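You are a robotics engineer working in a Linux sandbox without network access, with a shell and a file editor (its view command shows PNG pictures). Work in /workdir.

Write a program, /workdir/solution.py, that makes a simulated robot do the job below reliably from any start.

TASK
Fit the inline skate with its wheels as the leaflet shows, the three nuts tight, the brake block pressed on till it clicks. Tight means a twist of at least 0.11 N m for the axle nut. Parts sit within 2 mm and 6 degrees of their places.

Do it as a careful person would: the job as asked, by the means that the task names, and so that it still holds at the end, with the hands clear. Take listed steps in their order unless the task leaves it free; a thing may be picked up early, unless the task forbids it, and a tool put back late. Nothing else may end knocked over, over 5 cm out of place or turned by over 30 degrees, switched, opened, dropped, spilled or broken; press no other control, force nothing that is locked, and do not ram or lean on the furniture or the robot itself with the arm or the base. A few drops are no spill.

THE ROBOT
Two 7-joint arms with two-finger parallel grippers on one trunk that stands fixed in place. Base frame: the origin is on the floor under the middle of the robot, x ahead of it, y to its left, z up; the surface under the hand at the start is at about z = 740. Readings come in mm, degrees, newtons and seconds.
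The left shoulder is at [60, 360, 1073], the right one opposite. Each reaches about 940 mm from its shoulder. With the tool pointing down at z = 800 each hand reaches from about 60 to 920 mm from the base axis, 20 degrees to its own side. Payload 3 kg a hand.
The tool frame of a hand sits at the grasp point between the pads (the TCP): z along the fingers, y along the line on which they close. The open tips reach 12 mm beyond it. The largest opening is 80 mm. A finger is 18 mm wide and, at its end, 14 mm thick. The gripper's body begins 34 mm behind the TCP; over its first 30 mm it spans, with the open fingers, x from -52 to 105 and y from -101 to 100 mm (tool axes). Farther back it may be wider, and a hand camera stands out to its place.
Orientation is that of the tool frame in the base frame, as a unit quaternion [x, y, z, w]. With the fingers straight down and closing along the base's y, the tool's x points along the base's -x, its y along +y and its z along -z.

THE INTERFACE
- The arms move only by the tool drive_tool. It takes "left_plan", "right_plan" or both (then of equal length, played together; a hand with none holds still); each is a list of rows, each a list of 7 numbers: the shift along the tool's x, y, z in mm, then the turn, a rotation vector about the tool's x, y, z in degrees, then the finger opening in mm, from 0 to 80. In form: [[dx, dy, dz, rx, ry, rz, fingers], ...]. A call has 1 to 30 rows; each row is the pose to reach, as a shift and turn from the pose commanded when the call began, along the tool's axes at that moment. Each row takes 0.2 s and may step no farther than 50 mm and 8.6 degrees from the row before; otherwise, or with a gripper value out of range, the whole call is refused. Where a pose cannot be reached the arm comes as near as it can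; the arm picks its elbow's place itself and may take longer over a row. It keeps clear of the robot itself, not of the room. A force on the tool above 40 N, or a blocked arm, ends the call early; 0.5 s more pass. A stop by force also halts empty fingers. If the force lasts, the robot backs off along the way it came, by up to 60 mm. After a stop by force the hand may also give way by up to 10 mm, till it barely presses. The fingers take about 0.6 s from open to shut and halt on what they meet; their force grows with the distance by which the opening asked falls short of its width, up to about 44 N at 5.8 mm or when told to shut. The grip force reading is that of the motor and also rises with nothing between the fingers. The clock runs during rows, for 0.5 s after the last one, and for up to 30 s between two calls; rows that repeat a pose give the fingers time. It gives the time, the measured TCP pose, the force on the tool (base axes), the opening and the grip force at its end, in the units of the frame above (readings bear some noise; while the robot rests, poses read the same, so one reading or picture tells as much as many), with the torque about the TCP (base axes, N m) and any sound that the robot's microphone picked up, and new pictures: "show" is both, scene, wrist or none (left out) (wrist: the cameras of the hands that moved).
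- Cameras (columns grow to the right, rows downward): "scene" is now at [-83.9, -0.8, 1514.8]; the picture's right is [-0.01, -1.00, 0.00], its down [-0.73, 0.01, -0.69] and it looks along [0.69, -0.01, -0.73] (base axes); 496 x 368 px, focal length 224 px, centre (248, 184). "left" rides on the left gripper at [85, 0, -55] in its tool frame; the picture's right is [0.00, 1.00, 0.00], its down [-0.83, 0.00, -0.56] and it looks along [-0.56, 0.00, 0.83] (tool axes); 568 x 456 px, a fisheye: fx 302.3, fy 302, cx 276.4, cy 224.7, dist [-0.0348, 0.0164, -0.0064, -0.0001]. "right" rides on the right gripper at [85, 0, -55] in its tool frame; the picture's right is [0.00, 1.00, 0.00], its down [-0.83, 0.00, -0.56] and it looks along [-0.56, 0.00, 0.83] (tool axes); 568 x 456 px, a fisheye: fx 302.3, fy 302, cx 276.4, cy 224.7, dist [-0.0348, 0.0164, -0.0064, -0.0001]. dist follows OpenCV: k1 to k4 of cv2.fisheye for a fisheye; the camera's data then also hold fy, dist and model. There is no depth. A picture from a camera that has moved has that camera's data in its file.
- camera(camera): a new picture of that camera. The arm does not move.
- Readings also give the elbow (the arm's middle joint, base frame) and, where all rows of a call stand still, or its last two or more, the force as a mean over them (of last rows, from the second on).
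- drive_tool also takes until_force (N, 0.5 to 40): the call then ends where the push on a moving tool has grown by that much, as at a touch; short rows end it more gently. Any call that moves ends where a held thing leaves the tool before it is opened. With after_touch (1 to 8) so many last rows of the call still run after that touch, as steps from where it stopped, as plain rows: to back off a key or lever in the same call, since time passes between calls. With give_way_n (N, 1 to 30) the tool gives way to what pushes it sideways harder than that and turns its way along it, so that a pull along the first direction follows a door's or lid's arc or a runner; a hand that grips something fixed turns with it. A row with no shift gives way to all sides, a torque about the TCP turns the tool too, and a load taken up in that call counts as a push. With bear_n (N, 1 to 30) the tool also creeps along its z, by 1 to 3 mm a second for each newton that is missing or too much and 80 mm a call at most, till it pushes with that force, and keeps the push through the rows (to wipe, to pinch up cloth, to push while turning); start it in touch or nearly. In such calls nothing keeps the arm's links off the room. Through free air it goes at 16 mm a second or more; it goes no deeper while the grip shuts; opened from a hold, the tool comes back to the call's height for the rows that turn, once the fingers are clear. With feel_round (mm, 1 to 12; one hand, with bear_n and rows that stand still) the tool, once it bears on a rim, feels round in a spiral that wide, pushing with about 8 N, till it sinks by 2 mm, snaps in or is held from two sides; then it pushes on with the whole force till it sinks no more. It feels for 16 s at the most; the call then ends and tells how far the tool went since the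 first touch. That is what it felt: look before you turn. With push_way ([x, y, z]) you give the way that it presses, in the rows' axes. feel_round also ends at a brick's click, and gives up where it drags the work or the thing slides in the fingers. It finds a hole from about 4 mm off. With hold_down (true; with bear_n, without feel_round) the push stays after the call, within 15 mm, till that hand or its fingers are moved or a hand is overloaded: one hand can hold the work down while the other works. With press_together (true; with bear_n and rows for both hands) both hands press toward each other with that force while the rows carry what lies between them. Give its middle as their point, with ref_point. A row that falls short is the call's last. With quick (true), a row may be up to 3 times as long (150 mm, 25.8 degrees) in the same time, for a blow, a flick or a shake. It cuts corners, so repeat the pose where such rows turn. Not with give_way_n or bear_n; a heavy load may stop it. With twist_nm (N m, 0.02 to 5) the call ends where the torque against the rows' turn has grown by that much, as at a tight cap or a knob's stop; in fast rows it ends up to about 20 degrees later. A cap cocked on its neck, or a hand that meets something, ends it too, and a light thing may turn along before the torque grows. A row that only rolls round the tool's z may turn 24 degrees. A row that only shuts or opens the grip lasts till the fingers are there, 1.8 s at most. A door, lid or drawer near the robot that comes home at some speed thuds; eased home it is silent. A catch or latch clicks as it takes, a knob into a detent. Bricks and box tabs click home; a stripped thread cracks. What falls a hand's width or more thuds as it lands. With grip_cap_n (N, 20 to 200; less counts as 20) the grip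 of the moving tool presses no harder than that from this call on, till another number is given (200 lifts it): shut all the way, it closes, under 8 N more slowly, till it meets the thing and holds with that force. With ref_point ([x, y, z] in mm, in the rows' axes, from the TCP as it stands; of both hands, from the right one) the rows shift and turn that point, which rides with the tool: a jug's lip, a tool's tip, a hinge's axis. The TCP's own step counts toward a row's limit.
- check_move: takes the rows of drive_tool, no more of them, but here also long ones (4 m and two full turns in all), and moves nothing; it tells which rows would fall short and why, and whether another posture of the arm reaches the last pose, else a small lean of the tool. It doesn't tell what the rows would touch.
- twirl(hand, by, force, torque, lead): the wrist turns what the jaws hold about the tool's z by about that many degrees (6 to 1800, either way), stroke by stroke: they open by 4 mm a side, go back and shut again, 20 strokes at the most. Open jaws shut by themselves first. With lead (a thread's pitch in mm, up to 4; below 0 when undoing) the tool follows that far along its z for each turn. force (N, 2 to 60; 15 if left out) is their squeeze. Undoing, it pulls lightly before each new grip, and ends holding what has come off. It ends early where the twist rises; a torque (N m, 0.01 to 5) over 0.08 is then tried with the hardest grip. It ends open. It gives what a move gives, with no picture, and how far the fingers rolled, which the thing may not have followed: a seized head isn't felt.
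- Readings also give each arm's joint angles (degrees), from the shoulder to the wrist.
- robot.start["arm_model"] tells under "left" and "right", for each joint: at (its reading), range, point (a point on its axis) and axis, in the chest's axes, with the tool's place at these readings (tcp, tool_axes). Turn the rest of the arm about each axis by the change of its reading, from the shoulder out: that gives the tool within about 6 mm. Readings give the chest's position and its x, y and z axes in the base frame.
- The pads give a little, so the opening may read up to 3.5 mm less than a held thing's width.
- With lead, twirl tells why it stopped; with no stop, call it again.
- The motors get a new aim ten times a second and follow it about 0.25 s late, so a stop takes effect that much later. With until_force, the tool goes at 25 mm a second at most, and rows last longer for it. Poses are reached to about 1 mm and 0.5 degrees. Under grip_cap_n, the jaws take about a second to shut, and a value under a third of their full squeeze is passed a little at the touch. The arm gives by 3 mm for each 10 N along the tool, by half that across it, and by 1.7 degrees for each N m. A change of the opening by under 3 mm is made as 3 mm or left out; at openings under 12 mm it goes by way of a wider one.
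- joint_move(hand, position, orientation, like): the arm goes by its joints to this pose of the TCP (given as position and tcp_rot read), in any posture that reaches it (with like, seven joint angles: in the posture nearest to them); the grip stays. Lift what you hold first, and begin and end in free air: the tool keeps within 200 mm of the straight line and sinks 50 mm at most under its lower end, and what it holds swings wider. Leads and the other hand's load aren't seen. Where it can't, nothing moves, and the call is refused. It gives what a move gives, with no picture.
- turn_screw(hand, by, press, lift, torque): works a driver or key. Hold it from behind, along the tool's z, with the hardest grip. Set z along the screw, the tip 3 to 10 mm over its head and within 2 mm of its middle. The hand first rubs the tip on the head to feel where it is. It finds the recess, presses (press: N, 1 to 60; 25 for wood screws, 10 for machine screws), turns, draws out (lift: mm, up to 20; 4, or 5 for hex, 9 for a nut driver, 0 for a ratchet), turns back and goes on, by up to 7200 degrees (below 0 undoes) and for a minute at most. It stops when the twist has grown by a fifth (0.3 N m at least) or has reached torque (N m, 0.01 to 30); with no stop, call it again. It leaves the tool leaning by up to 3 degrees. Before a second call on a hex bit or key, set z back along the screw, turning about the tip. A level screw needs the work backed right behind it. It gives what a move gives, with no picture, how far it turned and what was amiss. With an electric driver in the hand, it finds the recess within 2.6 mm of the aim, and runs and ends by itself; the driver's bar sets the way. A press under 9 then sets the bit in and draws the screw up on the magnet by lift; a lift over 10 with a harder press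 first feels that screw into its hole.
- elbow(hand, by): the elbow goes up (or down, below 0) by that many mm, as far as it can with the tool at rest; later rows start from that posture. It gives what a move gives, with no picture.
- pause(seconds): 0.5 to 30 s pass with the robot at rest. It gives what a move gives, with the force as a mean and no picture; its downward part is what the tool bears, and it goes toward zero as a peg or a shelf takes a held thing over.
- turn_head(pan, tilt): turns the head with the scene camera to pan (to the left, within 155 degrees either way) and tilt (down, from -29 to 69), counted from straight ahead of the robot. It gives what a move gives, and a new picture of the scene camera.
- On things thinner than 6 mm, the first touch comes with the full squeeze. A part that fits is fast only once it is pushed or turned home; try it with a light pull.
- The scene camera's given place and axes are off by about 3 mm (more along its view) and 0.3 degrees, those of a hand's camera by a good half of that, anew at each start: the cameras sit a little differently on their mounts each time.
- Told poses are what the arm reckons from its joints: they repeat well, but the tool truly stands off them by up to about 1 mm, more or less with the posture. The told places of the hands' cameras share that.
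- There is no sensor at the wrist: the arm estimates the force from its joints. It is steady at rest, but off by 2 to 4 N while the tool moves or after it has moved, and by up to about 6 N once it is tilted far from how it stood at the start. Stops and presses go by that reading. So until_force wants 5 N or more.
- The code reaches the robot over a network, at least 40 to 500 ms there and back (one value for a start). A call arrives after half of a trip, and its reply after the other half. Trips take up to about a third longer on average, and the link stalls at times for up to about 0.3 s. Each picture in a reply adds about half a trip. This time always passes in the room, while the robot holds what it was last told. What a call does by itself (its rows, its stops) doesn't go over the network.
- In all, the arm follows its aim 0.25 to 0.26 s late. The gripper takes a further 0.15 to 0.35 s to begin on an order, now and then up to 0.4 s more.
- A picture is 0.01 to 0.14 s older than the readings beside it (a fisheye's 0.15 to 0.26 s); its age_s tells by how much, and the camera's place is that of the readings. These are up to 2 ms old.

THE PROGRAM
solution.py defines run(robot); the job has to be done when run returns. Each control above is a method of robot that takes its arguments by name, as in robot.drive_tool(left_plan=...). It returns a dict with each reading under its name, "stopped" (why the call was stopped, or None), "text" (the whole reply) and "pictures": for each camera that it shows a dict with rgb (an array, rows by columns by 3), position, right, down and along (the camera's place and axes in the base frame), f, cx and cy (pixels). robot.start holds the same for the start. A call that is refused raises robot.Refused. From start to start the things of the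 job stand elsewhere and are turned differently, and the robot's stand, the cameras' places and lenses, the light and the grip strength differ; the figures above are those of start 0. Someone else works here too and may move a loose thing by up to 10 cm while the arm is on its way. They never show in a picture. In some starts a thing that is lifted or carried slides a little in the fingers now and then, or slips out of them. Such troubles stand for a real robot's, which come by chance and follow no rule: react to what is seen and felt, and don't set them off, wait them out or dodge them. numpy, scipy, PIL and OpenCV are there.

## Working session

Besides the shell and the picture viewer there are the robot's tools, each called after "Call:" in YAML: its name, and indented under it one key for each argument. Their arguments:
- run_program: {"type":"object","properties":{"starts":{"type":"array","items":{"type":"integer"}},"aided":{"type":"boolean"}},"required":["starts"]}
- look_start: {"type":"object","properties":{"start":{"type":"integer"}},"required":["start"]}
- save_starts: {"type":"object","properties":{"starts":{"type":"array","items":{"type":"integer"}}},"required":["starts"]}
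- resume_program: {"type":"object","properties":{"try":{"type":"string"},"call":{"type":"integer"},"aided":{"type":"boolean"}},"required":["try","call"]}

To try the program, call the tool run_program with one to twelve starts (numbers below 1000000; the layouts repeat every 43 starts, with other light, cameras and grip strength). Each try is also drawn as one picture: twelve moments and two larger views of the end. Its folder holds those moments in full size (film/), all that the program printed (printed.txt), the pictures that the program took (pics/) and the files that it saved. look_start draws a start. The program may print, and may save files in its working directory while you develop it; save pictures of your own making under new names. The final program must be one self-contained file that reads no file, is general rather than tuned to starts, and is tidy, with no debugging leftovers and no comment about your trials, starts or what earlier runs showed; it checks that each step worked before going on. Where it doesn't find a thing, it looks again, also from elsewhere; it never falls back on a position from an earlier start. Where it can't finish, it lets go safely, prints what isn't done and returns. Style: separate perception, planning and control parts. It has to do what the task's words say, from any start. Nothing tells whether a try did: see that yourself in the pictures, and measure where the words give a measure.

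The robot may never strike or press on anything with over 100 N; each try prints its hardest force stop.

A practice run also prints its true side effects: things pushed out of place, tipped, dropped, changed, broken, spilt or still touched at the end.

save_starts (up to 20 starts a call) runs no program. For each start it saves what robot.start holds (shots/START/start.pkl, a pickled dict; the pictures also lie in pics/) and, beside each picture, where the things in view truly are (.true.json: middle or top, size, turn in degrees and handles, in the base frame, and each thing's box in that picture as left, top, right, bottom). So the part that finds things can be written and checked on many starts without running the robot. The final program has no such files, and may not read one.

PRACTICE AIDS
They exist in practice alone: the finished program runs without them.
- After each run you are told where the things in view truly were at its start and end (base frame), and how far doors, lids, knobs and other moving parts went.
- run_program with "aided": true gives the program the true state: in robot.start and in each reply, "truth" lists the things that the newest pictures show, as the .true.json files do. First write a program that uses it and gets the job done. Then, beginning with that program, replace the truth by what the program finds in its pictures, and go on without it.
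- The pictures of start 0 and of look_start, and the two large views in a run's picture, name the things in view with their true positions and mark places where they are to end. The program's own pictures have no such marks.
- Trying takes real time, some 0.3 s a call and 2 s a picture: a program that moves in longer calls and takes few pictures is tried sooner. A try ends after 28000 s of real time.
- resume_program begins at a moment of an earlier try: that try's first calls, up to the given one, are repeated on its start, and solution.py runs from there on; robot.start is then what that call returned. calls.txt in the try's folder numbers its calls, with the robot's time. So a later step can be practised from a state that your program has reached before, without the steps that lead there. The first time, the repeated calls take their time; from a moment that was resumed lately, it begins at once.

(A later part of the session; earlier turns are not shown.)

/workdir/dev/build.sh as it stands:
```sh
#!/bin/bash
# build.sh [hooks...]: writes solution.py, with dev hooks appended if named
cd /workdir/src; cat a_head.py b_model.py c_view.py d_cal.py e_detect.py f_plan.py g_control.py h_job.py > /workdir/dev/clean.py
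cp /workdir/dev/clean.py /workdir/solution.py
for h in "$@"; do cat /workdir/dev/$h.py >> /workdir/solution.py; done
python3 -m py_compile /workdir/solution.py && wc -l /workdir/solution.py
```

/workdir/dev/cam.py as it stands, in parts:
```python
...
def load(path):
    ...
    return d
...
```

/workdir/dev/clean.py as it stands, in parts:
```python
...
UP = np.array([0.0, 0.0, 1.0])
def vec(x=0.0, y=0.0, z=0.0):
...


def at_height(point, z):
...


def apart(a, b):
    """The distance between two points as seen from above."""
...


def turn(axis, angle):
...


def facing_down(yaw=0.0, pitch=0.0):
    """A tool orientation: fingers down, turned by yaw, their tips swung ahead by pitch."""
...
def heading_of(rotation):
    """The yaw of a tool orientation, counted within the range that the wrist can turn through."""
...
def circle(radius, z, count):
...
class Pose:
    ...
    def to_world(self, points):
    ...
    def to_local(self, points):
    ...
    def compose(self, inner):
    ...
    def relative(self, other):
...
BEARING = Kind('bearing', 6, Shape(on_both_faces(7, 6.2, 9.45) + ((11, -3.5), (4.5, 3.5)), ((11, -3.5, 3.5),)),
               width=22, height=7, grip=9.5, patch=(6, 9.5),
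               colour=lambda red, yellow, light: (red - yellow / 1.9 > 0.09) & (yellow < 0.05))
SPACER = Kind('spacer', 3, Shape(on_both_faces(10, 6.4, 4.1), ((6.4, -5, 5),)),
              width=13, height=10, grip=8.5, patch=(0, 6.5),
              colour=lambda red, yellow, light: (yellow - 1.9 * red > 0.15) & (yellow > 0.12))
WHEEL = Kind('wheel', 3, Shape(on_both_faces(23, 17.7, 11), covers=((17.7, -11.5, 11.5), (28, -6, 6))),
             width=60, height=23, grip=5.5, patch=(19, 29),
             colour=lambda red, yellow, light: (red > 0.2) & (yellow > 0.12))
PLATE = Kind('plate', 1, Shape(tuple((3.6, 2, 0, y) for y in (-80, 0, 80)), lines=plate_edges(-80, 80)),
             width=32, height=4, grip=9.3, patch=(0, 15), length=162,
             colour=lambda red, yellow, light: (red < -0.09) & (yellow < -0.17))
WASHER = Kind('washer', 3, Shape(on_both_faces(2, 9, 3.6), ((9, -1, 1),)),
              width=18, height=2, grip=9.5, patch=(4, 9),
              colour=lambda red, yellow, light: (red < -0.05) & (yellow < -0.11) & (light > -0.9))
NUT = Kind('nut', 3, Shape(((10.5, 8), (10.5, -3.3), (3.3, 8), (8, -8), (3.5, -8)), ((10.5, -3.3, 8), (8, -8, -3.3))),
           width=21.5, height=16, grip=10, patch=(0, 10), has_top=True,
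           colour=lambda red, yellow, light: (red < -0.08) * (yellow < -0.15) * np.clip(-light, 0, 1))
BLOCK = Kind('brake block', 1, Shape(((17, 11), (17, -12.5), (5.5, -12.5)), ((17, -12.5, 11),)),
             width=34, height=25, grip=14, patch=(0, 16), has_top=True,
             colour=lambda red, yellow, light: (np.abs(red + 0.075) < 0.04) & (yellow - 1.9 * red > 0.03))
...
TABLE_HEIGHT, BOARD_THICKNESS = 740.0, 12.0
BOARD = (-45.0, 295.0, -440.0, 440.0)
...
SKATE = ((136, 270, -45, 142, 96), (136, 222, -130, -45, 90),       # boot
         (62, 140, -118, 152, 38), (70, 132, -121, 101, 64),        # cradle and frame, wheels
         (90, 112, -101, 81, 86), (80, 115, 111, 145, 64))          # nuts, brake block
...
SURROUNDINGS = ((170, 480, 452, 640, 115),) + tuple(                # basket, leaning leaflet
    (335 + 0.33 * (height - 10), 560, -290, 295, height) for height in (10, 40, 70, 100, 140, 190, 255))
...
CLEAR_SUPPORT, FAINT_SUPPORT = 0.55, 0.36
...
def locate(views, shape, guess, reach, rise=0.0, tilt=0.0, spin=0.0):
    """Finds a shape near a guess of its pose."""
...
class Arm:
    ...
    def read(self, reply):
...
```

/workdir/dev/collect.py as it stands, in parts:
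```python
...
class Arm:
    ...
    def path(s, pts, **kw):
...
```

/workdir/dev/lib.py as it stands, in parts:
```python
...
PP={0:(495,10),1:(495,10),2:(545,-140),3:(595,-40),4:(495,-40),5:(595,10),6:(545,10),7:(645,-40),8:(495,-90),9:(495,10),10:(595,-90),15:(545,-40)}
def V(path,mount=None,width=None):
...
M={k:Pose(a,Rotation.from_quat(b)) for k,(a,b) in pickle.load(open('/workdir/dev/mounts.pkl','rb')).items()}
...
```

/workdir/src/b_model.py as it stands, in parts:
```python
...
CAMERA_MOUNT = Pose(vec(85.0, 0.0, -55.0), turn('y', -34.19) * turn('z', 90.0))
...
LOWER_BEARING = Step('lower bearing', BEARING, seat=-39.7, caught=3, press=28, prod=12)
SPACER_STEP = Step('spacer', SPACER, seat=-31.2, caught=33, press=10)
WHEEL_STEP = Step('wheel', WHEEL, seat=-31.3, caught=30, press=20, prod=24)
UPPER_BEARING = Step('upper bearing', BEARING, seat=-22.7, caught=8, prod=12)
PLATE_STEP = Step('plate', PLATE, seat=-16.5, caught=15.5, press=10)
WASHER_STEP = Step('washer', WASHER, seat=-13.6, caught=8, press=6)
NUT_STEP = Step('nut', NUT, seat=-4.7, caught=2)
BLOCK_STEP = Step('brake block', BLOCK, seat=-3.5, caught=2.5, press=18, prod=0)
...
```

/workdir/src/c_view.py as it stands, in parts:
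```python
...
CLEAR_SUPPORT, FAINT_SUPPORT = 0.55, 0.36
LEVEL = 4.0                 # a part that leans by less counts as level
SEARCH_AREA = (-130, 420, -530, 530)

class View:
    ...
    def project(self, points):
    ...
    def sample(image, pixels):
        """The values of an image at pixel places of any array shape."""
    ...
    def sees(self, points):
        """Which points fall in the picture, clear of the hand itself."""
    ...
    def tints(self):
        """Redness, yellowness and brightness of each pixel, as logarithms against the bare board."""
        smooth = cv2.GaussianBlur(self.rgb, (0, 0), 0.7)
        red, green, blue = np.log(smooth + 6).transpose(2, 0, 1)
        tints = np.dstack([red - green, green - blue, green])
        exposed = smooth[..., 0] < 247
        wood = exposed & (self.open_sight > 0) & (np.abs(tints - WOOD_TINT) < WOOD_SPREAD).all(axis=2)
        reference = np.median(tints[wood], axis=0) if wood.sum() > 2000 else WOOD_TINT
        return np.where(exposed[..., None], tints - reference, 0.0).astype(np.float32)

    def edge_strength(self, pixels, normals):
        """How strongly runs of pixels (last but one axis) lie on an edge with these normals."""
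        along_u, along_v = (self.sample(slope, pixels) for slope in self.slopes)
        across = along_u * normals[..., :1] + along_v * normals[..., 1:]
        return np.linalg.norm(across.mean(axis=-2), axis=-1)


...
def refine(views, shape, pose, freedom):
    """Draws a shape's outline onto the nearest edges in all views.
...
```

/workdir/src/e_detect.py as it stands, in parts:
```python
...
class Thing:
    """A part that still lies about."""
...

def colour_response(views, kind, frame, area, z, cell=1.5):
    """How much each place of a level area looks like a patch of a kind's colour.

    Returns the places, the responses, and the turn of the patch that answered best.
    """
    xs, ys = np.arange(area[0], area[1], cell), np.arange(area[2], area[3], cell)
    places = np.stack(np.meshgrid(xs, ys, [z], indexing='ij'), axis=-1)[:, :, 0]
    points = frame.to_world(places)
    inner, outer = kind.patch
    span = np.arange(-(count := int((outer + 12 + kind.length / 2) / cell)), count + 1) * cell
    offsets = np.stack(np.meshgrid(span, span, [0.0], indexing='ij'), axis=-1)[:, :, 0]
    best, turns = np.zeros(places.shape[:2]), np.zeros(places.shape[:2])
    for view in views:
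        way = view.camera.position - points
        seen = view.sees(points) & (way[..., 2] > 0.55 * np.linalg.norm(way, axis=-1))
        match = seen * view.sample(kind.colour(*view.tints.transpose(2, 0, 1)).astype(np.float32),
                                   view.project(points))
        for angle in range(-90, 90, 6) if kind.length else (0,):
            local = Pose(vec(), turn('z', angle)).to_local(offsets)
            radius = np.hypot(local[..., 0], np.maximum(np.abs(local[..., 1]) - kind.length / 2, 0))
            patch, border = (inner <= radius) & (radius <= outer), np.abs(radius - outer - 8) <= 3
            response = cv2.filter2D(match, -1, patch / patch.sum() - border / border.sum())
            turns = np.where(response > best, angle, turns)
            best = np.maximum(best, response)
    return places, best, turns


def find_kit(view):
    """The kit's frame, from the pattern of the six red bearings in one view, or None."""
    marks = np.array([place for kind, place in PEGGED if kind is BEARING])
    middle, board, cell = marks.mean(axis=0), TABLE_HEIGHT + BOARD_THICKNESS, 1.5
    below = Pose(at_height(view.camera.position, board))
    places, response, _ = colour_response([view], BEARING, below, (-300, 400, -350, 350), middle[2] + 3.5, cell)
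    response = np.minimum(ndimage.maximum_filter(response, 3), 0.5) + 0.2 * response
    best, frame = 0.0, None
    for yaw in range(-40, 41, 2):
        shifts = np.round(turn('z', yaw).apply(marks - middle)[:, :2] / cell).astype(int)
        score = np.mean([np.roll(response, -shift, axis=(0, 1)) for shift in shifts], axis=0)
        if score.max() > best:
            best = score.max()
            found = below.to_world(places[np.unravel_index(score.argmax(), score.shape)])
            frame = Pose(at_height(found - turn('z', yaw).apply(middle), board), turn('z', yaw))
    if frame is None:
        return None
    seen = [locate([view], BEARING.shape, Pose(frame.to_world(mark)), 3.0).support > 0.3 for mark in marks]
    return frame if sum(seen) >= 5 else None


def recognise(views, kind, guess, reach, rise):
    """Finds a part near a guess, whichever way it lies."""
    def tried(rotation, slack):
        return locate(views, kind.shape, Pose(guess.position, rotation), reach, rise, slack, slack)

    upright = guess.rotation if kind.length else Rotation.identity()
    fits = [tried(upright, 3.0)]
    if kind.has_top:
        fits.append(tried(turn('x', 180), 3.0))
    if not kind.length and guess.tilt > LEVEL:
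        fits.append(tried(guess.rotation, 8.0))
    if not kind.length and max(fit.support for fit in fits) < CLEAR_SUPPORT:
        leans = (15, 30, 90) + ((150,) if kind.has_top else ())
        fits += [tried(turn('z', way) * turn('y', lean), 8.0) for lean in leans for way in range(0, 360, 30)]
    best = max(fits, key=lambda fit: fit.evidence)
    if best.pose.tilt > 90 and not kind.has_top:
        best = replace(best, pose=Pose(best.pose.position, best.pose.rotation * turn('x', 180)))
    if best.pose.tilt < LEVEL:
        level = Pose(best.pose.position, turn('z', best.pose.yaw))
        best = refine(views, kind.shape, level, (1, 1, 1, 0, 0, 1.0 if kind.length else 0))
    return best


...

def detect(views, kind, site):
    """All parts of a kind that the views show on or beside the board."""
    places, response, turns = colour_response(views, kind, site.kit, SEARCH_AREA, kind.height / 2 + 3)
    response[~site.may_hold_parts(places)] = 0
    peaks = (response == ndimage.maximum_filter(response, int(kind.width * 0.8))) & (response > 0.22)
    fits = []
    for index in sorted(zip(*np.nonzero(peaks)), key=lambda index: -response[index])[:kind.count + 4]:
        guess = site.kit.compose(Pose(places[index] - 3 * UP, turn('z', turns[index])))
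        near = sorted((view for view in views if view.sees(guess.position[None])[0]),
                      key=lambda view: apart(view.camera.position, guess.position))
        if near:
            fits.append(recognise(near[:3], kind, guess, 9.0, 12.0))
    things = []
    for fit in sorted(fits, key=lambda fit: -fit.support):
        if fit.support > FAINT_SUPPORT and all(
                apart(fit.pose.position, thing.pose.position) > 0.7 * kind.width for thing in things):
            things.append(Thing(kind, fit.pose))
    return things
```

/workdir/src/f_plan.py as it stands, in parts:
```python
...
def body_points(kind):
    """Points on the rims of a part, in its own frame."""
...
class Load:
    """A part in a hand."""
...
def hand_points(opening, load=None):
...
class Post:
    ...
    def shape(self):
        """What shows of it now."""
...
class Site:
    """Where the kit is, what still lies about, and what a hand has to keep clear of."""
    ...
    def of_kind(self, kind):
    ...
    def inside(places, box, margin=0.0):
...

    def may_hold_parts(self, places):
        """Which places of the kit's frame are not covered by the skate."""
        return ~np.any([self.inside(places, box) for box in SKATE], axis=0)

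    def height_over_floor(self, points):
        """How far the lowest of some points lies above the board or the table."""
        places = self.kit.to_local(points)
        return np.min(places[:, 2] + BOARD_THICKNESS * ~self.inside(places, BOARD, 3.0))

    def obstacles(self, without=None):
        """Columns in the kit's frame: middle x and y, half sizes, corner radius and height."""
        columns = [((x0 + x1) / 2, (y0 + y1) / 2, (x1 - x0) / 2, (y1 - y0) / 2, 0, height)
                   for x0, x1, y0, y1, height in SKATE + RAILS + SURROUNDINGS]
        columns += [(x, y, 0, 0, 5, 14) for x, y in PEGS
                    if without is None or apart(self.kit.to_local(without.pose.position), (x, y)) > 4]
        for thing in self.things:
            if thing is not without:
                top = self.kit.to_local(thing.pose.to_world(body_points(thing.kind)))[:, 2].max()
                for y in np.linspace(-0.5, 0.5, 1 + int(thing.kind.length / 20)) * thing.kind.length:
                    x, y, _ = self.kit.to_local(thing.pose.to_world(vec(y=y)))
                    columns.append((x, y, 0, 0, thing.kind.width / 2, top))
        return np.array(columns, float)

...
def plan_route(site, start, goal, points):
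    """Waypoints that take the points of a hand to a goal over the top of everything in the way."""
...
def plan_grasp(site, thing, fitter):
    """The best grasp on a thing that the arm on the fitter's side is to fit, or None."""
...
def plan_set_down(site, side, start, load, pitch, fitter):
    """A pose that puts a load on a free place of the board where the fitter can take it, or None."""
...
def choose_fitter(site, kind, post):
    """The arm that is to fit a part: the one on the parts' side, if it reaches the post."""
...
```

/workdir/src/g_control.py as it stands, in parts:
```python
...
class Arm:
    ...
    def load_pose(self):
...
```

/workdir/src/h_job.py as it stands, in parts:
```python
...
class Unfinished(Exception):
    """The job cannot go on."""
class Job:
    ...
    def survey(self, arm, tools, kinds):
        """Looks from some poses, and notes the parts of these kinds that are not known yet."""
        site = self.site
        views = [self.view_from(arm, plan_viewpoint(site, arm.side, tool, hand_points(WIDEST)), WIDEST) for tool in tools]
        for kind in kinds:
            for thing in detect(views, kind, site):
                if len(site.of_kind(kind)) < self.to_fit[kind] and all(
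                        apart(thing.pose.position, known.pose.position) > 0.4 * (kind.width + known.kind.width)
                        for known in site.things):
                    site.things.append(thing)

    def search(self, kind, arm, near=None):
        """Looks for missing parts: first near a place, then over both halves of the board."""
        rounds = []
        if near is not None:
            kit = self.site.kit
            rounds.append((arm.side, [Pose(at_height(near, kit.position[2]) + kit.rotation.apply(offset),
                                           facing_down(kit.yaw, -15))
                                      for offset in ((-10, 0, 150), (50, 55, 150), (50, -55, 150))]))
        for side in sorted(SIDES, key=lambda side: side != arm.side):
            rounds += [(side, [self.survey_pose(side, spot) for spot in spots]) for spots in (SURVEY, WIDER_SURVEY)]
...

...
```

View /tmp/m.png

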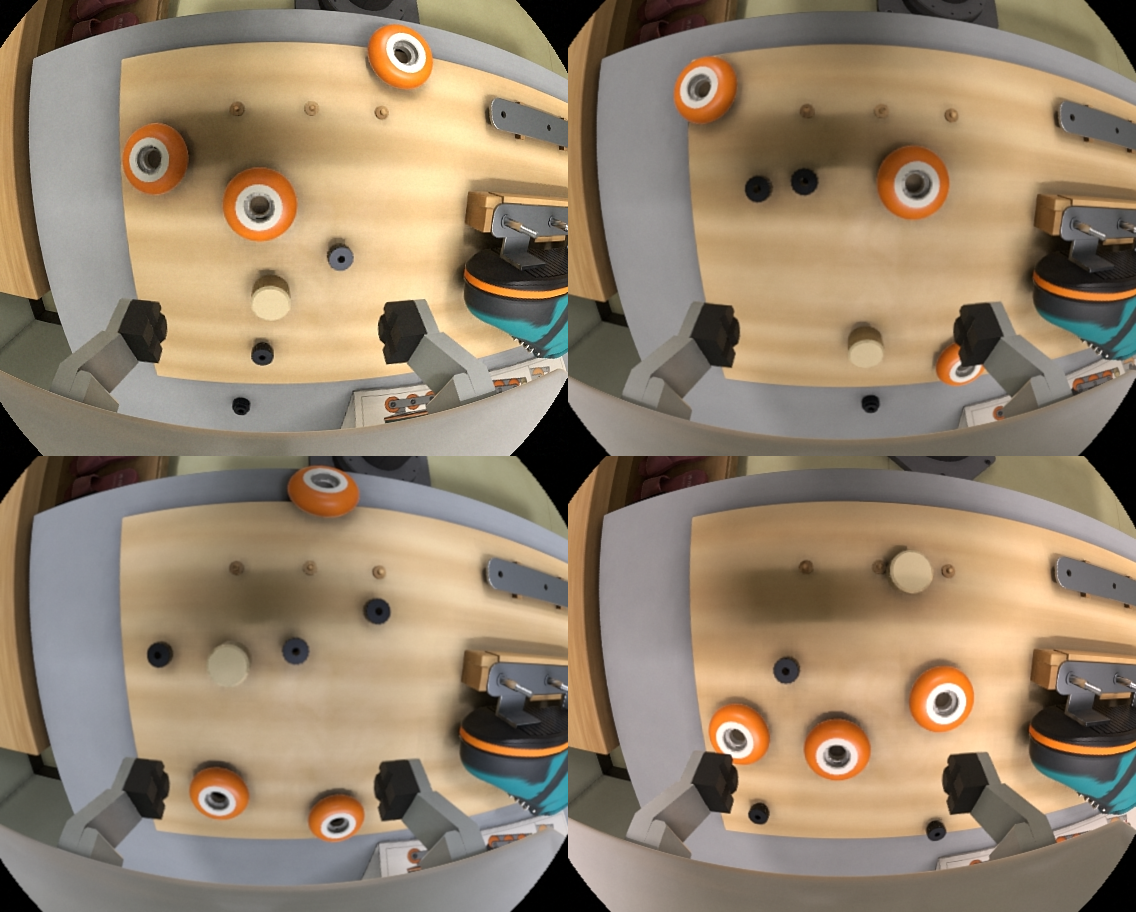

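```bash
cd /workdir && python3 - <<'E'
import re
p='src/e_detect.py'; s=open(p).read()
old=s[s.index("    best, turns = np.zeros(places.shape[:2]), np.zeros(places.shape[:2])"):s.index("def find_kit")]
new='''    best, turns = np.zeros(places.shape[:2]), np.zeros(places.shape[:2])
    for view in views:
        way = view.camera.position - points
        seen = view.sees(points) & (way[..., 2] > 0.55 * np.linalg.norm(way, axis=-1))
        match = seen * view.sample(view.colour_match(kind), view.project(points))
        for angle in range(-90, 90, 6) if kind.length else (0,):
            x, y, _ = Pose(vec(), turn('z', angle)).to_local(offsets).transpose(2, 0, 1)
            radius = np.hypot(x, np.maximum(np.abs(y) - kind.length / 2, 0))
            patch, border = (inner <= radius) & (radius <= outer), np.abs(radius - outer - 8) <= 3
            inside, *beside = (cv2.filter2D(match, -1, mask / mask.sum()) for mask in [patch] + [
                border & half for half in (x > 0, x < 0, y > 0, y < 0)])
            response = inside - np.max(beside, axis=0)
            turns = np.where(response > best, angle, turns)
            best = np.maximum(best, response)
    return places, best, turns


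def colour_share(views, kind, pose):
    """How much of a part at this pose has the colour of its kind."""
    points = pose.to_world(np.vstack([circle(np.mean(kind.patch), 0.0, 12) + vec(y=y * kind.length) for y in (-0.3, 0.3)]))
    shares = [view.sample(view.colour_match(kind), view.project(points))[view.sees(points)] for view in views]
    return np.concatenate(shares + [[0.0]]).mean()


'''
s=s.replace(old,new)
old=s[s.index("def detect("):]
new='''def detect(views, kind, site):
    """All parts of a kind that the views show on or beside the board."""
    places, response, turns = colour_response(views, kind, site.kit, SEARCH_AREA, kind.height / 2 + 3)
    response[~site.may_hold_parts(places)] = 0
    peaks = (response == ndimage.maximum_filter(response, int(kind.width * 0.8))) & (response > 0.22)
    fits = []
    for index in sorted(zip(*np.nonzero(peaks)), key=lambda index: -response[index])[:kind.count + 4]:
        guess = site.kit.compose(Pose(places[index] - 3 * UP, turn('z', turns[index])))
        near = sorted((view for view in views if view.sees(guess.position[None])[0]),
                      key=lambda view: apart(view.camera.position, guess.position))[:3]
        if len(near) >= 2:
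            fit = recognise(near, kind, guess, 9.0, 12.0)
            rests = -6 < site.height_over_floor(fit.pose.to_world(body_points(kind))) < 14
            if rests and colour_share(near, kind, fit.pose) > 0.3:
                fits.append(fit)
    things = []
    for fit in sorted(fits, key=lambda fit: -fit.support):
        if fit.support > FAINT_SUPPORT and all(
                apart(fit.pose.position, thing.pose.position) > 0.7 * kind.width for thing in things):
            things.append(Thing(kind, fit.pose))
    return things
'''
s=s.replace(old,new)
open(p,'w').write(s)
p='src/c_view.py'; s=open(p).read()
s=s.replace('''    def edge_strength(self''','''    def colour_match(self, kind):
        return kind.colour(*self.tints.transpose(2, 0, 1)).astype(np.float32)

    def edge_strength(self''')
s=s.replace("SEARCH_AREA = (-130, 420, -530, 530)","SEARCH_AREA = (-100, 420, -520, 520)")
open(p,'w').write(s)
p='src/f_plan.py'; s=open(p).read()
s=s.replace('''        """Which places of the kit's frame are not covered by the skate."""
        return ~np.any([self.inside(places, box) for box in SKATE], axis=0)''','''        """Which places of the kit's frame are not covered by the skate or by what stands about."""
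        return ~np.any([self.inside(places, box, -8.0) for box in SKATE + SURROUNDINGS], axis=0)''')
open(p,'w').write(s)
E
dev/build.sh; cat > /tmp/t.py <<'E'
exec(open('/workdir/dev/lib.py').read())
import clean
for d in sorted(glob.glob('runs/02[01]_start*')):
    st=int(d.split('start')[1])
    if st not in PP: continue
    site=Site(Pose(vec(*PP[st],752)))
    vs=[V(f'{d}/{n}',M.get((st,'r'))) for n in ('rs0','rs1','rs2') if os.path.exists(f'{d}/{n}.pkl')]
    print('start',st,len(vs))
    for k in (WHEEL,NUT,BLOCK,PLATE,WASHER,BEARING,SPACER):
        t=time.time(); th=detect(vs,k,site)
        print('  ',k.name,'%.1fs'%(time.time()-t),[(tuple(site.kit.to_local(x.pose.position).round().astype(int).tolist()),round(x.pose.tilt),round(refine(vs,k.shape,x.pose,np.zeros(6)).support,2),round(float(colour_share(vs,k,x.pose)),2)) for x in th]) if th or k in (WHEEL,NUT,BLOCK) else 0
E
python3 /tmp/t.py
```

```text
1468 /workdir/solution.py
Still running in the background as job /tmp/bash_jobs.1000/24bd5324b152 (pid 4738).
```

```bash
cat /tmp/bash_jobs.1000/24bd5324b152/stdout; top -bn1 | head -12
```

```text
1468 /workdir/solution.py
top - 09:26:46 up  6:24,  0 users,  load average: 1.02, 0.93, 0.52
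Tasks: 82 total, 2 running, 80 sleep, 0 d-sleep, 0 stopped, 0 zombie
%Cpu(s): 40.9 us,  9.1 sy,  0.0 ni, 43.2 id,  2.3 wa,  0.0 hi,  2.3 si,  2.3 st 
MiB Mem :   3984.7 total,   3390.2 free,    500.6 used,    316.0 buff/cache     
MiB Swap:      0.0 total,      0.0 free,      0.0 used.   3484.1 avail Mem 

  PID USER      PR  NI    VIRT    RES    SHR S  %CPU  %MEM     TIME+ COMMAND
 4747 agent     20   0  677132 203708  58096 R 108.7   5.0  10:07.41 python3.13
    1 root      10 -10   65100  13188   9968 S   0.0   0.3   0:54.02 process_a+
    2 root      20   0       0      0      0 S   0.0   0.0   0:00.00 kthreadd
    3 root      20   0       0      0      0 S   0.0   0.0   0:00.00 pool_work+
    4 root       0 -20       0      0      0 I   0.0   0.0   0:00.00 kworker/R+
```

```bash
kill -- -$(cat /tmp/bash_jobs.1000/24bd5324b152/pid); cd /workdir; cat > /tmp/t2.py <<'E'
exec(open('/workdir/dev/lib.py').read())
st=1;d='runs/020_start1'
site=Site(Pose(vec(*PP[st],752)))
vs=[V(f'{d}/{n}',M.get((st,'r'))) for n in ('rs0','rs1','rs2')]
for k in (WHEEL,NUT,BLOCK,PLATE,WASHER,BEARING,SPACER):
    t=time.time(); colour_response(vs,k,site.kit,SEARCH_AREA,10); t1=time.time(); th=detect(vs,k,site); print(k.name,t1-t,time.time()-t1,len(th),flush=True)
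E
timeout 300 python3 /tmp/t2.py
```

```text
wheel 0.4276614189147949 2.2125768661499023 3
nut 0.32205867767333984 28.53397274017334 3
brake block 0.34879636764526367 12.950630187988281 2
plate 7.633416414260864 8.305639505386353 4
washer 0.325542688369751 14.344524145126343 2
bearing 0.31708288192749023 7.516138076782227 3
spacer 0.2708323001861572 8.82187008857727 0
```

```bash
cd /workdir && python3 - <<'E'
p='src/e_detect.py'; s=open(p).read()
old=s[s.index("def colour_response("):s.index("    inner, outer = kind.patch")]
new='''def grid(area, cell, z=0.0):
    xs, ys = np.arange(area[0], area[1], cell), np.arange(area[2], area[3], cell)
    return np.stack(np.meshgrid(xs, ys, [z], indexing='ij'), axis=-1)[:, :, 0]


def colour_response(views, kind, points, cell):
    """How much each point of a grid looks like a patch of a kind's colour, and at which turn of the patch."""
'''
s=s.replace(old,new)
old=s[s.index("    span = np.arange(-(count"):s.index("    for view in views:\n        way = view.camera")]
new='''    span = cell * int((outer + 12 + kind.length / 2) / cell)
    offsets = grid((-span, span + 1, -span, span + 1), cell)
    best, turns = np.zeros(points.shape[:2]), np.zeros(points.shape[:2])
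'''
s=s.replace(old,new)
s=s.replace("    return places, best, turns\n","    return best, turns\n")
s=s.replace('''    below = Pose(at_height(view.camera.position, board))
    places, response, _ = colour_response([view], BEARING, below, (-300, 400, -350, 350), middle[2] + 3.5, cell)
''','''    points = at_height(view.camera.position, board) + grid((-300, 400, -350, 350), cell, middle[2] + 3.5)
    response, _ = colour_response([view], BEARING, points, cell)
''')
s=s.replace("found = below.to_world(places[np.unravel_index(score.argmax(), score.shape)])","found = points[np.unravel_index(score.argmax(), score.shape)]")
old=s[s.index("def detect("):]
new='''def detect(views, kind, site, wanted):
    """Up to so many parts of a kind, not yet known to the site, that the views show."""
    cell = 3.0 if kind.length else 1.5
    places = grid(SEARCH_AREA, cell, kind.height / 2 + 3)
    places[..., 2] += site.floor_under(places)
    response, turns = colour_response(views, kind, site.kit.to_world(places), cell)
    response[~site.may_hold_parts(places)] = 0
    peaks = (response == ndimage.maximum_filter(response, int(1.2 * kind.width / cell))) & (response > 0.2)
    fits = []
    for index in sorted(zip(*np.nonzero(peaks)), key=lambda index: -response[index])[:wanted + 3]:
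        guess = site.kit.compose(Pose(places[index] - 3 * UP, turn('z', turns[index])))
        near = sorted((view for view in views if view.sees(guess.position[None])[0]),
                      key=lambda view: apart(view.camera.position, guess.position))[:3]
        if len(near) < 2 or any(apart(guess.position, fit.pose.position) < 0.7 * kind.width for fit in fits):
            continue
        fit = recognise(near, kind, guess, 7.0, 12.0)
        rests = -6 < site.height_over_floor(fit.pose.to_world(body_points(kind))) < 12
        if fit.support > FAINT_SUPPORT and rests and colour_share(near, kind, fit.pose) > 0.3:
            fits.append(fit)
        if sum(fit.support > CLEAR_SUPPORT for fit in fits) == wanted:
            break
    return [Thing(kind, fit.pose) for fit in sorted(fits, key=lambda fit: -fit.support)[:wanted]]
'''
s=s.replace(old,new)
s=s.replace('''    def tried(rotation, slack):
        return locate(views, kind.shape, Pose(guess.position, rotation), reach, rise, slack, slack)
''','''    def tried(rotation, slack, limit=np.inf):
        return locate(views, kind.shape, Pose(guess.position, rotation), min(reach, limit), min(rise, limit), slack, slack)
''')
s=s.replace("fits += [tried(turn('z', way) * turn('y', lean), 8.0) for lean","fits += [tried(turn('z', way) * turn('y', lean), 8.0, 5.0) for lean")
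open(p,'w').write(s)
p='src/f_plan.py'; s=open(p).read()
old=s[s.index("    def may_hold_parts"):s.index("    def obstacles")]
new='''    def may_hold_parts(self, places):
        """Which places of the kit's frame are not taken by the skate, a known part or what stands about."""
        taken = [self.inside(places, box, -8.0) for box in SKATE + SURROUNDINGS]
        for thing in self.things:
            x, y, _ = thing.pose.to_local(self.kit.to_world(places)).transpose(2, 0, 1)
            taken.append(np.hypot(x, np.maximum(np.abs(y) - thing.kind.length / 2, 0)) < thing.kind.width / 2 + 3)
        return ~np.any(taken, axis=0)

    def floor_under(self, places):
        """The height of the board or the table at places of the kit's frame."""
        return np.where(self.inside(places, BOARD, 3.0), 0.0, -BOARD_THICKNESS)

    def height_over_floor(self, points):
        """How far the lowest of some points lies above the board or the table."""
        places = self.kit.to_local(points)
        return np.min(places[:, 2] - self.floor_under(places))

'''
s=s.replace(old,new)
open(p,'w').write(s)
p='src/h_job.py'; s=open(p).read()
old=s[s.index("        for kind in kinds:\n            for thing in detect"):s.index("    def search(")]
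new='''        for kind in kinds:
            site.things += detect(views, kind, site, self.to_fit[kind] - len(site.of_kind(kind)))

'''
s=s.replace(old,new)
open(p,'w').write(s)
E
dev/build.sh; cat > /tmp/t.py <<'E'
exec(open('/workdir/dev/lib.py').read())
import clean
for d in sorted(glob.glob('runs/02[01]_start*')):
    st=int(d.split('start')[1])
    if st not in PP: continue
    site=Site(Pose(vec(*PP[st],752)))
    vs=[V(f'{d}/{n}',M.get((st,'r'))) for n in ('rs0','rs1','rs2') if os.path.exists(f'{d}/{n}.pkl')]
    print('start',st,len(vs))
    for k in (WHEEL,NUT,BLOCK):
        t=time.time(); th=detect(vs,k,site,k.count); site.things+=th
        print('  ',k.name,'%.1fs'%(time.time()-t),[(tuple(site.kit.to_local(x.pose.position).round().astype(int).tolist()),round(x.pose.tilt),round(refine(vs,k.shape,x.pose,np.zeros(6)).support,2),round(float(colour_share(vs,k,x.pose)),2)) for x in th],flush=True)
E
timeout 500 python3 /tmp/t.py
```

```text
1472 /workdir/solution.py
start 1 3
   wheel 1.0s [((-35, -195, 15), 0, 0.91, 0.42), ((53, -398, 12), 0, 0.85, 0.9), ((93, -311, 12), 0, 0.8, 0.94)]
   nut 1.3s [((240, -312, 8), 0, 0.8, 0.88), ((138, -244, 8), 0, 0.78, 0.75), ((340, -342, -3), 179, 0.57, 0.99)]
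   brake block 0.9s [((175, -303, 12), 0, 0.73, 0.99)]
start 15 3
   wheel 0.8s [((-9, -419, 10), 0, 0.82, 0.86), ((74, -246, 12), 0, 0.8, 0.89)]
   nut 1.3s [((73, -332, 7), 0, 0.75, 0.78), ((78, -370, 7), 0, 0.74, 0.77), ((330, -271, -2), 179, 0.57, 0.98)]
   brake block 0.8s [((228, -281, 12), 0, 0.65, 0.95)]
start 4 3
   wheel 1.7s [((222, -353, 11), 0, 0.84, 0.8), ((256, -235, 11), 0, 0.82, 0.74)]
   nut 1.3s [((83, -282, 7), 0, 0.73, 0.88), ((49, -215, 7), 0, 0.72, 0.99), ((84, -396, 8), 0, 0.71, 0.96)]
   brake block 0.8s [((93, -335, 11), 0, 0.59, 0.99)]
start 7 3
   wheel 0.9s [((125, -215, 15), 0, 0.89, 0.64), ((159, -394, 13), 0, 0.88, 0.67), ((172, -305, 13), 0, 0.85, 0.76)]
   nut 1.0s [((276, -199, 11), 0, 0.77, 0.69), ((100, -346, 8), 0, 0.74, 0.85), ((254, -388, 6), 0, 0.73, 0.76)]
   brake block 0.8s [((20, -247, 10), 0, 0.64, 0.89)]
start 10 2
   wheel 0.7s [((275, -207, 16), 0, 0.95, 0.49), ((244, -334, 16), 0, 0.93, 0.34), ((94, -346, 15), 0, 0.85, 0.82)]
   nut 4.2s [((10, -408, 11), 0, 0.76, 0.83), ((142, -2, 13), 89, 0.46, 0.41)]
   brake block 0.6s [((82, -259, 11), 0, 0.64, 0.95)]
start 2 2
   wheel 0.7s [((240, -395, 14), 0, 0.9, 0.75), ((141, -187, 14), 0, 0.87, 0.77), ((182, -291, 14), 0, 0.84, 0.86)]
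   nut 3.2s [((66, -241, 10), 0, 0.78, 0.79), ((141, -30, 14), 92, 0.48, 0.49)]
   brake block 0.6s [((69, -357, 14), 0, 0.59, 0.98)]
start 3 2
   wheel 0.7s [((101, -207, 16), 0, 0.88, 0.86), ((194, -381, 15), 0, 0.85, 0.8), ((83, -353, 16), 0, 0.82, 0.98)]
   nut 1.0s [((229, -302, 10), 0, 0.85, 0.85), ((116, -288, 12), 0, 0.79, 0.77), ((-16, -388, 11), 0, 0.79, 0.8)]
   brake block 0.5s [((69, -436, 12), 0, 0.74, 0.98)]
start 5 2
   wheel 0.6s [((109, -406, 11), 0, 0.86, 0.78), ((207, -312, 10), 0, 0.81, 0.83)]
   nut 0.9s [((47, -334, 5), 0, 0.75, 0.7), ((83, -188, 6), 0, 0.73, 0.94), ((255, -398, 2), 0, 0.72, 0.84)]
   brake block 0.6s [((104, -235, 8), 0, 0.61, 0.98)]
start 6 2
   wheel 0.7s [((238, -329, 11), 0, 0.79, 0.82), ((134, -322, 13), 0, 0.78, 0.98)]
   nut 3.1s [((124, -409, 7), 0, 0.78, 0.95)]
   brake block 0.6s [((107, -233, 12), 0, 0.68, 0.98)]
start 8 2
   wheel 0.7s [((279, -216, 9), 0, 0.91, 0.7), ((31, -399, 8), 0, 0.86, 0.9), ((186, -282, 9), 0, 0.85, 0.86)]
   nut 0.9s [((105, -174, 4), 0, 0.73, 0.88), ((121, -441, 4), 0, 0.7, 0.96), ((184, -392, 4), 0, 0.67, 0.88)]
   brake block 0.6s [((113, -246, 8), 0, 0.71, 0.98)]
start 9 2
   wheel 0.7s [((117, -187, 9), 0, 0.82, 0.74), ((45, -389, 9), 0, 0.81, 0.86), ((121, -291, 10), 0, 0.73, 0.98)]
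   nut 3.3s [((208, -228, 5), 0, 0.74, 0.85), ((208, -330, 5), 0, 0.74, 0.82), ((134, 15, 7), 90, 0.47, 0.48)]
   brake block 0.6s [((120, -396, 9), 0, 0.73, 0.98)]
```

```bash
cd /workdir && python3 - <<'E'
p='src/f_plan.py'; s=open(p).read()
s=s.replace("self.inside(places, box, -8.0) for box in SKATE + SURROUNDINGS","self.inside(places, box) for box in SKATE + SURROUNDINGS")
open(p,'w').write(s)
p='src/c_view.py'; s=open(p).read()
s=s.replace("exposed = smooth[..., 0] < 247\n","exposed = (smooth[..., 0] < 247) | (smooth[..., 1] < 175)\n")
open(p,'w').write(s)
E
ls runs/021_start2/pics | head -8; cat runs/021_start2/pics/$(ls runs/021_start2/pics | grep json | sed -n 5p) | head -c 900; head -5 runs/021_start2/calls.txt; cat dev/last.sh; df -h /workdir | tail -1; du -sh runs
```

```text
000_left.json
000_left.png
000_right.json
000_right.png
000_scene.json
000_scene.png
003_left.json
003_left.png
{"position": [459.2, 75.6, 857.8], "right": [-0.002, 1.0, -0.0007], "down": [0.8286, 0.0021, 0.5598], "along": [0.5598, 0.0005, -0.8286], "f": 302.3, "cx": 276.4, "cy": 224.7, "fy": 302.0, "dist": [-0.0348, 0.0164, -0.0064, -0.0001], "model": "fisheye", "age_s": 0.243}1 1.8 s drive_tool
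2 3.9 s drive_tool
3 4.3 s camera
4 6.5 s drive_tool
5 8.2 s drive_tool
#!/bin/bash
cat $(ls -d /workdir/runs/*/ | tail -1)printed.txt | sed -e 's/stopped in row \([0-9]*\) ([a-z]* hand): the force on the tool changed by as much as was asked.*/FORCE@\1/' -e "s/\['stopped', 'text'.*//" | grep -v '^ *\[\] *$'
/dev/vda        252G  2.2G   79G   3% /
722M	runs
```

```bash
cd /workdir && cat > dev/trace.py <<'E'


# ---- development hooks ----
import time as _time, pickle as _pickle, traceback as _tb, functools as _ft
np.set_printoptions(suppress=True, precision=2, linewidth=220)
_S = dict(call=0, t=0.0, views=[], truth=[], t0=_time.time(), job=None)
_LOG = open('log.txt', 'w')
STOP_AT = None
SKIP = None
RESUME = None
def log(*a):
    print(f"[{_S['call']} {_S['t']:.0f}s]", *a, file=_LOG, flush=True)
def _rel(p):
    j = _S['job']
    return (j.site.kit.to_local(p) if j and j.site else np.array(p)).round(1)
def _pp(p): return (p.position.tolist(), p.rotation.as_quat().tolist())
def _up(t): return Pose(np.array(t[0]), Rotation.from_quat(t[1]))
class _Proxy:
    def __init__(s, r): s._r = r; s.start = r.start; s.Refused = r.Refused
    def __getattr__(s, n):
        f = getattr(s._r, n)
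        def g(**k):
            rep = f(**k); _S['call'] += 1; _S['t'] = rep.get('t', _S['t'])
            if rep.get('truth'): _S['truth'] = rep['truth']
            if n != 'camera':
                side = k.get('hand') or ('left' if 'left_plan' in k else 'right')
                o = {a: b for a, b in k.items() if not a.endswith('_plan') and a != 'hand'}
                R = Rotation.from_quat(rep[side + '_tcp_rot'])
                st = (rep['stopped'] or '').replace('the force on the tool changed by as much as was asked', 'TOUCH')[:110]
                log('   ', n[:5], side[0], len(k.get(side + '_plan', [])), o or '', np.array(rep[side + '_position']), 'h%.0f' % heading_of(R), 't%.1f' % (180 - Pose(vec(), R).tilt),
                    'w', rep[side + '_grip_width'], 'F', np.array(rep[side + '_ft_force']).round(0), st, rep.get('heard') or '')
            return rep
        return g
def _wrap(owner, name, show):
    f = owner[name] if isinstance(owner, dict) else getattr(owner, name)
    static = not isinstance(owner, dict) and isinstance(owner.__dict__[name], staticmethod)
    def g(*a, **k):
        t = _time.process_time(); r = f(*a, **k); d = _time.process_time() - t
        try: m = show(r, *a, **k)
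        except Exception as e: m = 'show failed %r' % e
        if m is not None: log(name, m, '(%.1fs cpu)' % d if d > 1 else '')
        return r
    if isinstance(owner, dict): owner[name] = g
    else: setattr(owner, name, staticmethod(g) if static else g)
def _err(p):
    c = [t for t in _S['truth'] if 'centre' in t]
    if not c: return ''
    t = min(c, key=lambda t: np.linalg.norm(np.array(t['centre']) - p))
    return 'err %s %s tilt %s' % (t['name'], (p - np.array(t['centre'])).round(1), t.get('tilt'))
def _fit(f): return '%s tilt %.1f sup %.2f n %d %s' % (_rel(f.pose.position), f.pose.tilt, f.support, f.runs, _err(f.pose.position))
def _look(r, arm):
    _S['views'].append((_S['call'], arm.side, _pp(r.tool), r.opening, _pp(arm.mount)))
    _pickle.dump(_S['views'], open('views.pkl', 'wb'))
_wrap(Arm, 'look', _look)
_G = globals()
_wrap(_G, 'find_kit', lambda r, v: r and (r.position, r.yaw))
_wrap(_G, 'calibrate', lambda r, *a: r and ('mount', r[0].position - CAMERA_MOUNT.position, (r[0].rotation * CAMERA_MOUNT.rotation.inv()).as_rotvec(degrees=True), 'pattern', r[1].position, round(r[1].yaw, 2)) or 'FAILED')
_wrap(_G, 'recognise', lambda r, v, k, *a: '%s views %d %s' % (k.name, len(v), _fit(r)))
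_wrap(_G, 'detect', lambda r, v, k, s, w: '%s wanted %d: %s' % (k.name, w, [(_rel(t.pose.position).tolist(), round(t.pose.tilt)) for t in r]))
_wrap(_G, 'measure_post', lambda r, v, p, reach: '%s views %d reach %.0f sup %.2f tip %s' % (p.name, len(v), reach, r, _rel(p.tip.position)))
_wrap(_G, 'plan_set_down', lambda r, *a: r and '%s h%.0f t%.0f' % (_rel(r.position), heading_of(r.rotation), 180 - r.tilt))
_wrap(Job, 'check_load', lambda r, arm, v: 'views %d load %s tilt %.1f yaw %.1f w %.1f %s' % (len(v), arm.load.pose.position, arm.load_pose.tilt, arm.load_pose.yaw, arm.load.width, _err(arm.load_pose.position)))
_wrap(Job, 'pick', lambda r, j, arm, th, g: '%s %s ok=%s h%.0f t%.0f open %.0f exact %s rel %.0f cost %.1f' % (th.kind.name, arm.side, r, heading_of(g.tool.rotation), 180 - g.tool.tilt, g.opening, g.exact, g.release, g.cost))
_wrap(Job, 'try_on', lambda r, arm, step, tip, rot: '%s ok=%s height %.1f (seat %.1f)' % (step.name, r, arm.load_pose.position[2] - tip.position[2], step.seat))
_wrap(Job, 'feel_top', lambda r, j, arm, step, *a: '%s proud %.1f' % (step.name, r()))
_wrap(Job, 'find_on_post', lambda r, *a: str(r))
_wrap(Job, 'feel_board', lambda r, *a: '%.2f' % r)
_loc = locate
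def locate(views, shape, guess, reach, *a):
    f = _loc(views, shape, guess, reach, *a)
    import sys
    if sys._getframe(1).f_code.co_name in ('check_load', 'find_on_post'): log('  locate reach', reach, _fit(f), 'moved', (f.pose.position - guess.position).round(1))
    return f
_STEPS = {s.name: s for s in (LOWER_BEARING, SPACER_STEP, WHEEL_STEP, UPPER_BEARING, PLATE_STEP, WASHER_STEP, NUT_STEP, BLOCK_STEP)}
_KINDS = {s.kind.name: s.kind for s in _STEPS.values()}
def _dump(j):
    s = j.site
    return dict(kit=_pp(s.kit), things=[(t.kind.name, _pp(t.pose)) for t in s.things], posts=[(_pp(p.tip), [d.name for d in p.done]) for p in s.axles + [s.stud]],
                arms={k: (_pp(a.mount), _pp(a.aim), a.opening) for k, a in j.arms.items()}, parked=list(j.parked), to_fit={k.name: n for k, n in j.to_fit.items()},
                to_do=[(st.name, p) for st, p in j.to_do], call=_S['call'])
def _restore(j, d):
    s = j.site = Site(_up(d['kit'])); s.things = [Thing(_KINDS[k], _up(p)) for k, p in d['things']]
    for p, (tip, done) in zip(s.axles + [s.stud], d['posts']): p.tip, p.done = _up(tip), [_STEPS[n] for n in done]
    for k, (m, aim, o) in d['arms'].items(): a = j.arms[k]; a.mount, a.aim, a.opening = _up(m), _up(aim), o
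    j.parked = set(d['parked']); j.to_fit = {_KINDS[k]: n for k, n in d['to_fit'].items()}; j.to_do = [(_STEPS[n], p) for n, p in d['to_do']]
    _S['call'] = d['call']
_set_up, _fitstep = Job.set_up, Job.fit
def _set_up2(j):
    _S['job'] = j
    if RESUME: _restore(j, RESUME)
    else: _set_up(j)
    if SKIP: j.to_do = [x for x in j.to_do if not SKIP(*x)]
def _fit2(j, step, post):
    _S.setdefault('states', []).append(_dump(j)); _pickle.dump(_S['states'], open('states.pkl', 'wb'))
    log('=====', step.name, post.name, 'real %.0f min' % ((_time.time() - _S['t0']) / 60))
    if STOP_AT and STOP_AT(step, post): raise Unfinished('the development stop was reached')
    _fitstep(j, step, post)
Job.set_up, Job.fit = _set_up2, _fit2
_run, _print = run, print
def run(robot):
    def p(*a, **k):
        _print(*a, **k)
        if 'file' not in k: log('PRINT', *a)
    _G['print'] = p
    try: _run(_Proxy(robot))
    except Exception:
        _print(_tb.format_exc()[-1500:]); log(_tb.format_exc())
    _print('calls', _S['call'], 'robot time', _S['t'], 'real min %.1f' % ((_time.time() - _S['t0']) / 60))
E
cat > dev/stop1.py <<'E'
STOP_AT = lambda step, post: step is SPACER_STEP
E
dev/build.sh trace stop1
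cat > /tmp/t.py <<'E'
exec(open('/workdir/dev/lib.py').read())
site=Site(Pose(vec(495,10,752)))
site.things+=[Thing(WHEEL,Pose(vec(700,-300,763.5))),Thing(NUT,Pose(vec(837,-333,748),turn('x',180))),Thing(WHEEL,Pose(vec(445,-260,760),turn('y',-29))),Thing(BLOCK,Pose(vec(515,-237,764.5)))]
for th in site.things:
    f=choose_fitter(site,th.kind,site.axles[0]); t=time.time(); g=plan_grasp(site,th,f)
    print(th.kind.name,f,g and (g.side,g.tool.position,round(heading_of(g.tool.rotation)),round(180-g.tool.tilt),g.opening,g.exact,g.release,g.from_floor,round(g.cost,1)),round(time.time()-t,2))
    if g and not g.exact:
        t=time.time(); l=Load(th.kind,g.tool.relative(th.pose),th.kind.width); p=plan_set_down(site,g.side,g.tool,l,g.release,f); print('   down',p and (p.position,heading_of(p.rotation),180-p.tilt,p.compose(l.pose).tilt),time.time()-t)
t=time.time(); print([p.position for p in plan_route(site,Pose(vec(495,225,790),facing_down()),Pose(vec(596,0,860),facing_down()),hand_points(30))],time.time()-t)
E
python3 /tmp/t.py
```

```text
1581 /workdir/solution.py
bearing left ('left', array([495., 225., 773.]), 0, 0, 36, np.True_, 0.0, np.False_, np.float64(0.1)) 0.19
bearing left ('left', array([495., 290., 773.]), 0, 0, 36, np.True_, 0.0, np.False_, np.float64(0.1)) 0.2
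bearing left ('left', array([495., 355., 773.]), 0, 0, 36, np.True_, 0.0, np.False_, np.float64(0.1)) 0.2
bearing left ('left', array([555., 225., 773.]), -15, 0, 36, np.True_, 0.0, np.False_, np.float64(0.5)) 0.19
bearing left ('left', array([555., 290., 773.]), 0, 0, 36, np.True_, 0.0, np.False_, np.float64(0.1)) 0.19
bearing left ('left', array([555., 355., 773.]), 0, 0, 36, np.True_, 0.0, np.False_, np.float64(0.1)) 0.19
spacer left ('left', array([615. , 225. , 773.5]), -60, 0, 27, np.True_, 0.0, np.False_, np.float64(1.9)) 0.18
spacer left ('left', array([615. , 290. , 773.5]), 0, 0, 27, np.True_, 0.0, np.False_, np.float64(0.1)) 0.18
spacer left ('left', array([615. , 355. , 773.5]), 0, 0, 27, np.True_, 0.0, np.False_, np.float64(0.1)) 0.18
washer left ('left', array([675. , 225. , 774.5]), -60, 0, 32, np.True_, 0.0, np.False_, np.float64(7.4)) 0.19
washer left ('left', array([675. , 290. , 774.5]), 0, 0, 32, np.True_, 0.0, np.False_, np.float64(0.1)) 0.18
washer left ('left', array([675. , 355. , 774.5]), 30, 0, 32, np.True_, 0.0, np.False_, np.float64(1.0)) 0.17
plate right ('right', array([495. ,  10. , 773.3]), 90, 7, 46, np.True_, 0.0, np.False_, np.float64(97.4)) 0.01
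wheel right ('right', array([ 700., -300.,  769.]), 0, 0, 74, np.True_, 0.0, np.False_, np.float64(0.1)) 0.14
nut right ('right', array([ 835.17, -334.06,  755.26]), 30, 25, 35.5, False, np.float64(-50.0), False, np.float64(79.0)) 0.5
   down (array([ 713.23, -385.6 ,  768.37]), -59.99999999999999, 49.99999999999997, 105.00000000000001) 0.015952110290527344
wheel right ('right', array([ 445., -260.,  765.]), 0, 0, 74, False, np.float64(-29.000000000000004), np.False_, np.float64(25.1)) 0.13
   down (array([ 477.42, -380.  ,  767.87]), 0.0, 29.0, 0.0) 0.1228935718536377
brake block right ('right', array([ 515. , -237. ,  778.5]), 45, 0, 48, np.True_, 0.0, np.False_, np.float64(1.8)) 0.15
[array([495., 225., 862.]), array([596.,   0., 862.]), array([596.,   0., 860.])] 0.21920180320739746
```

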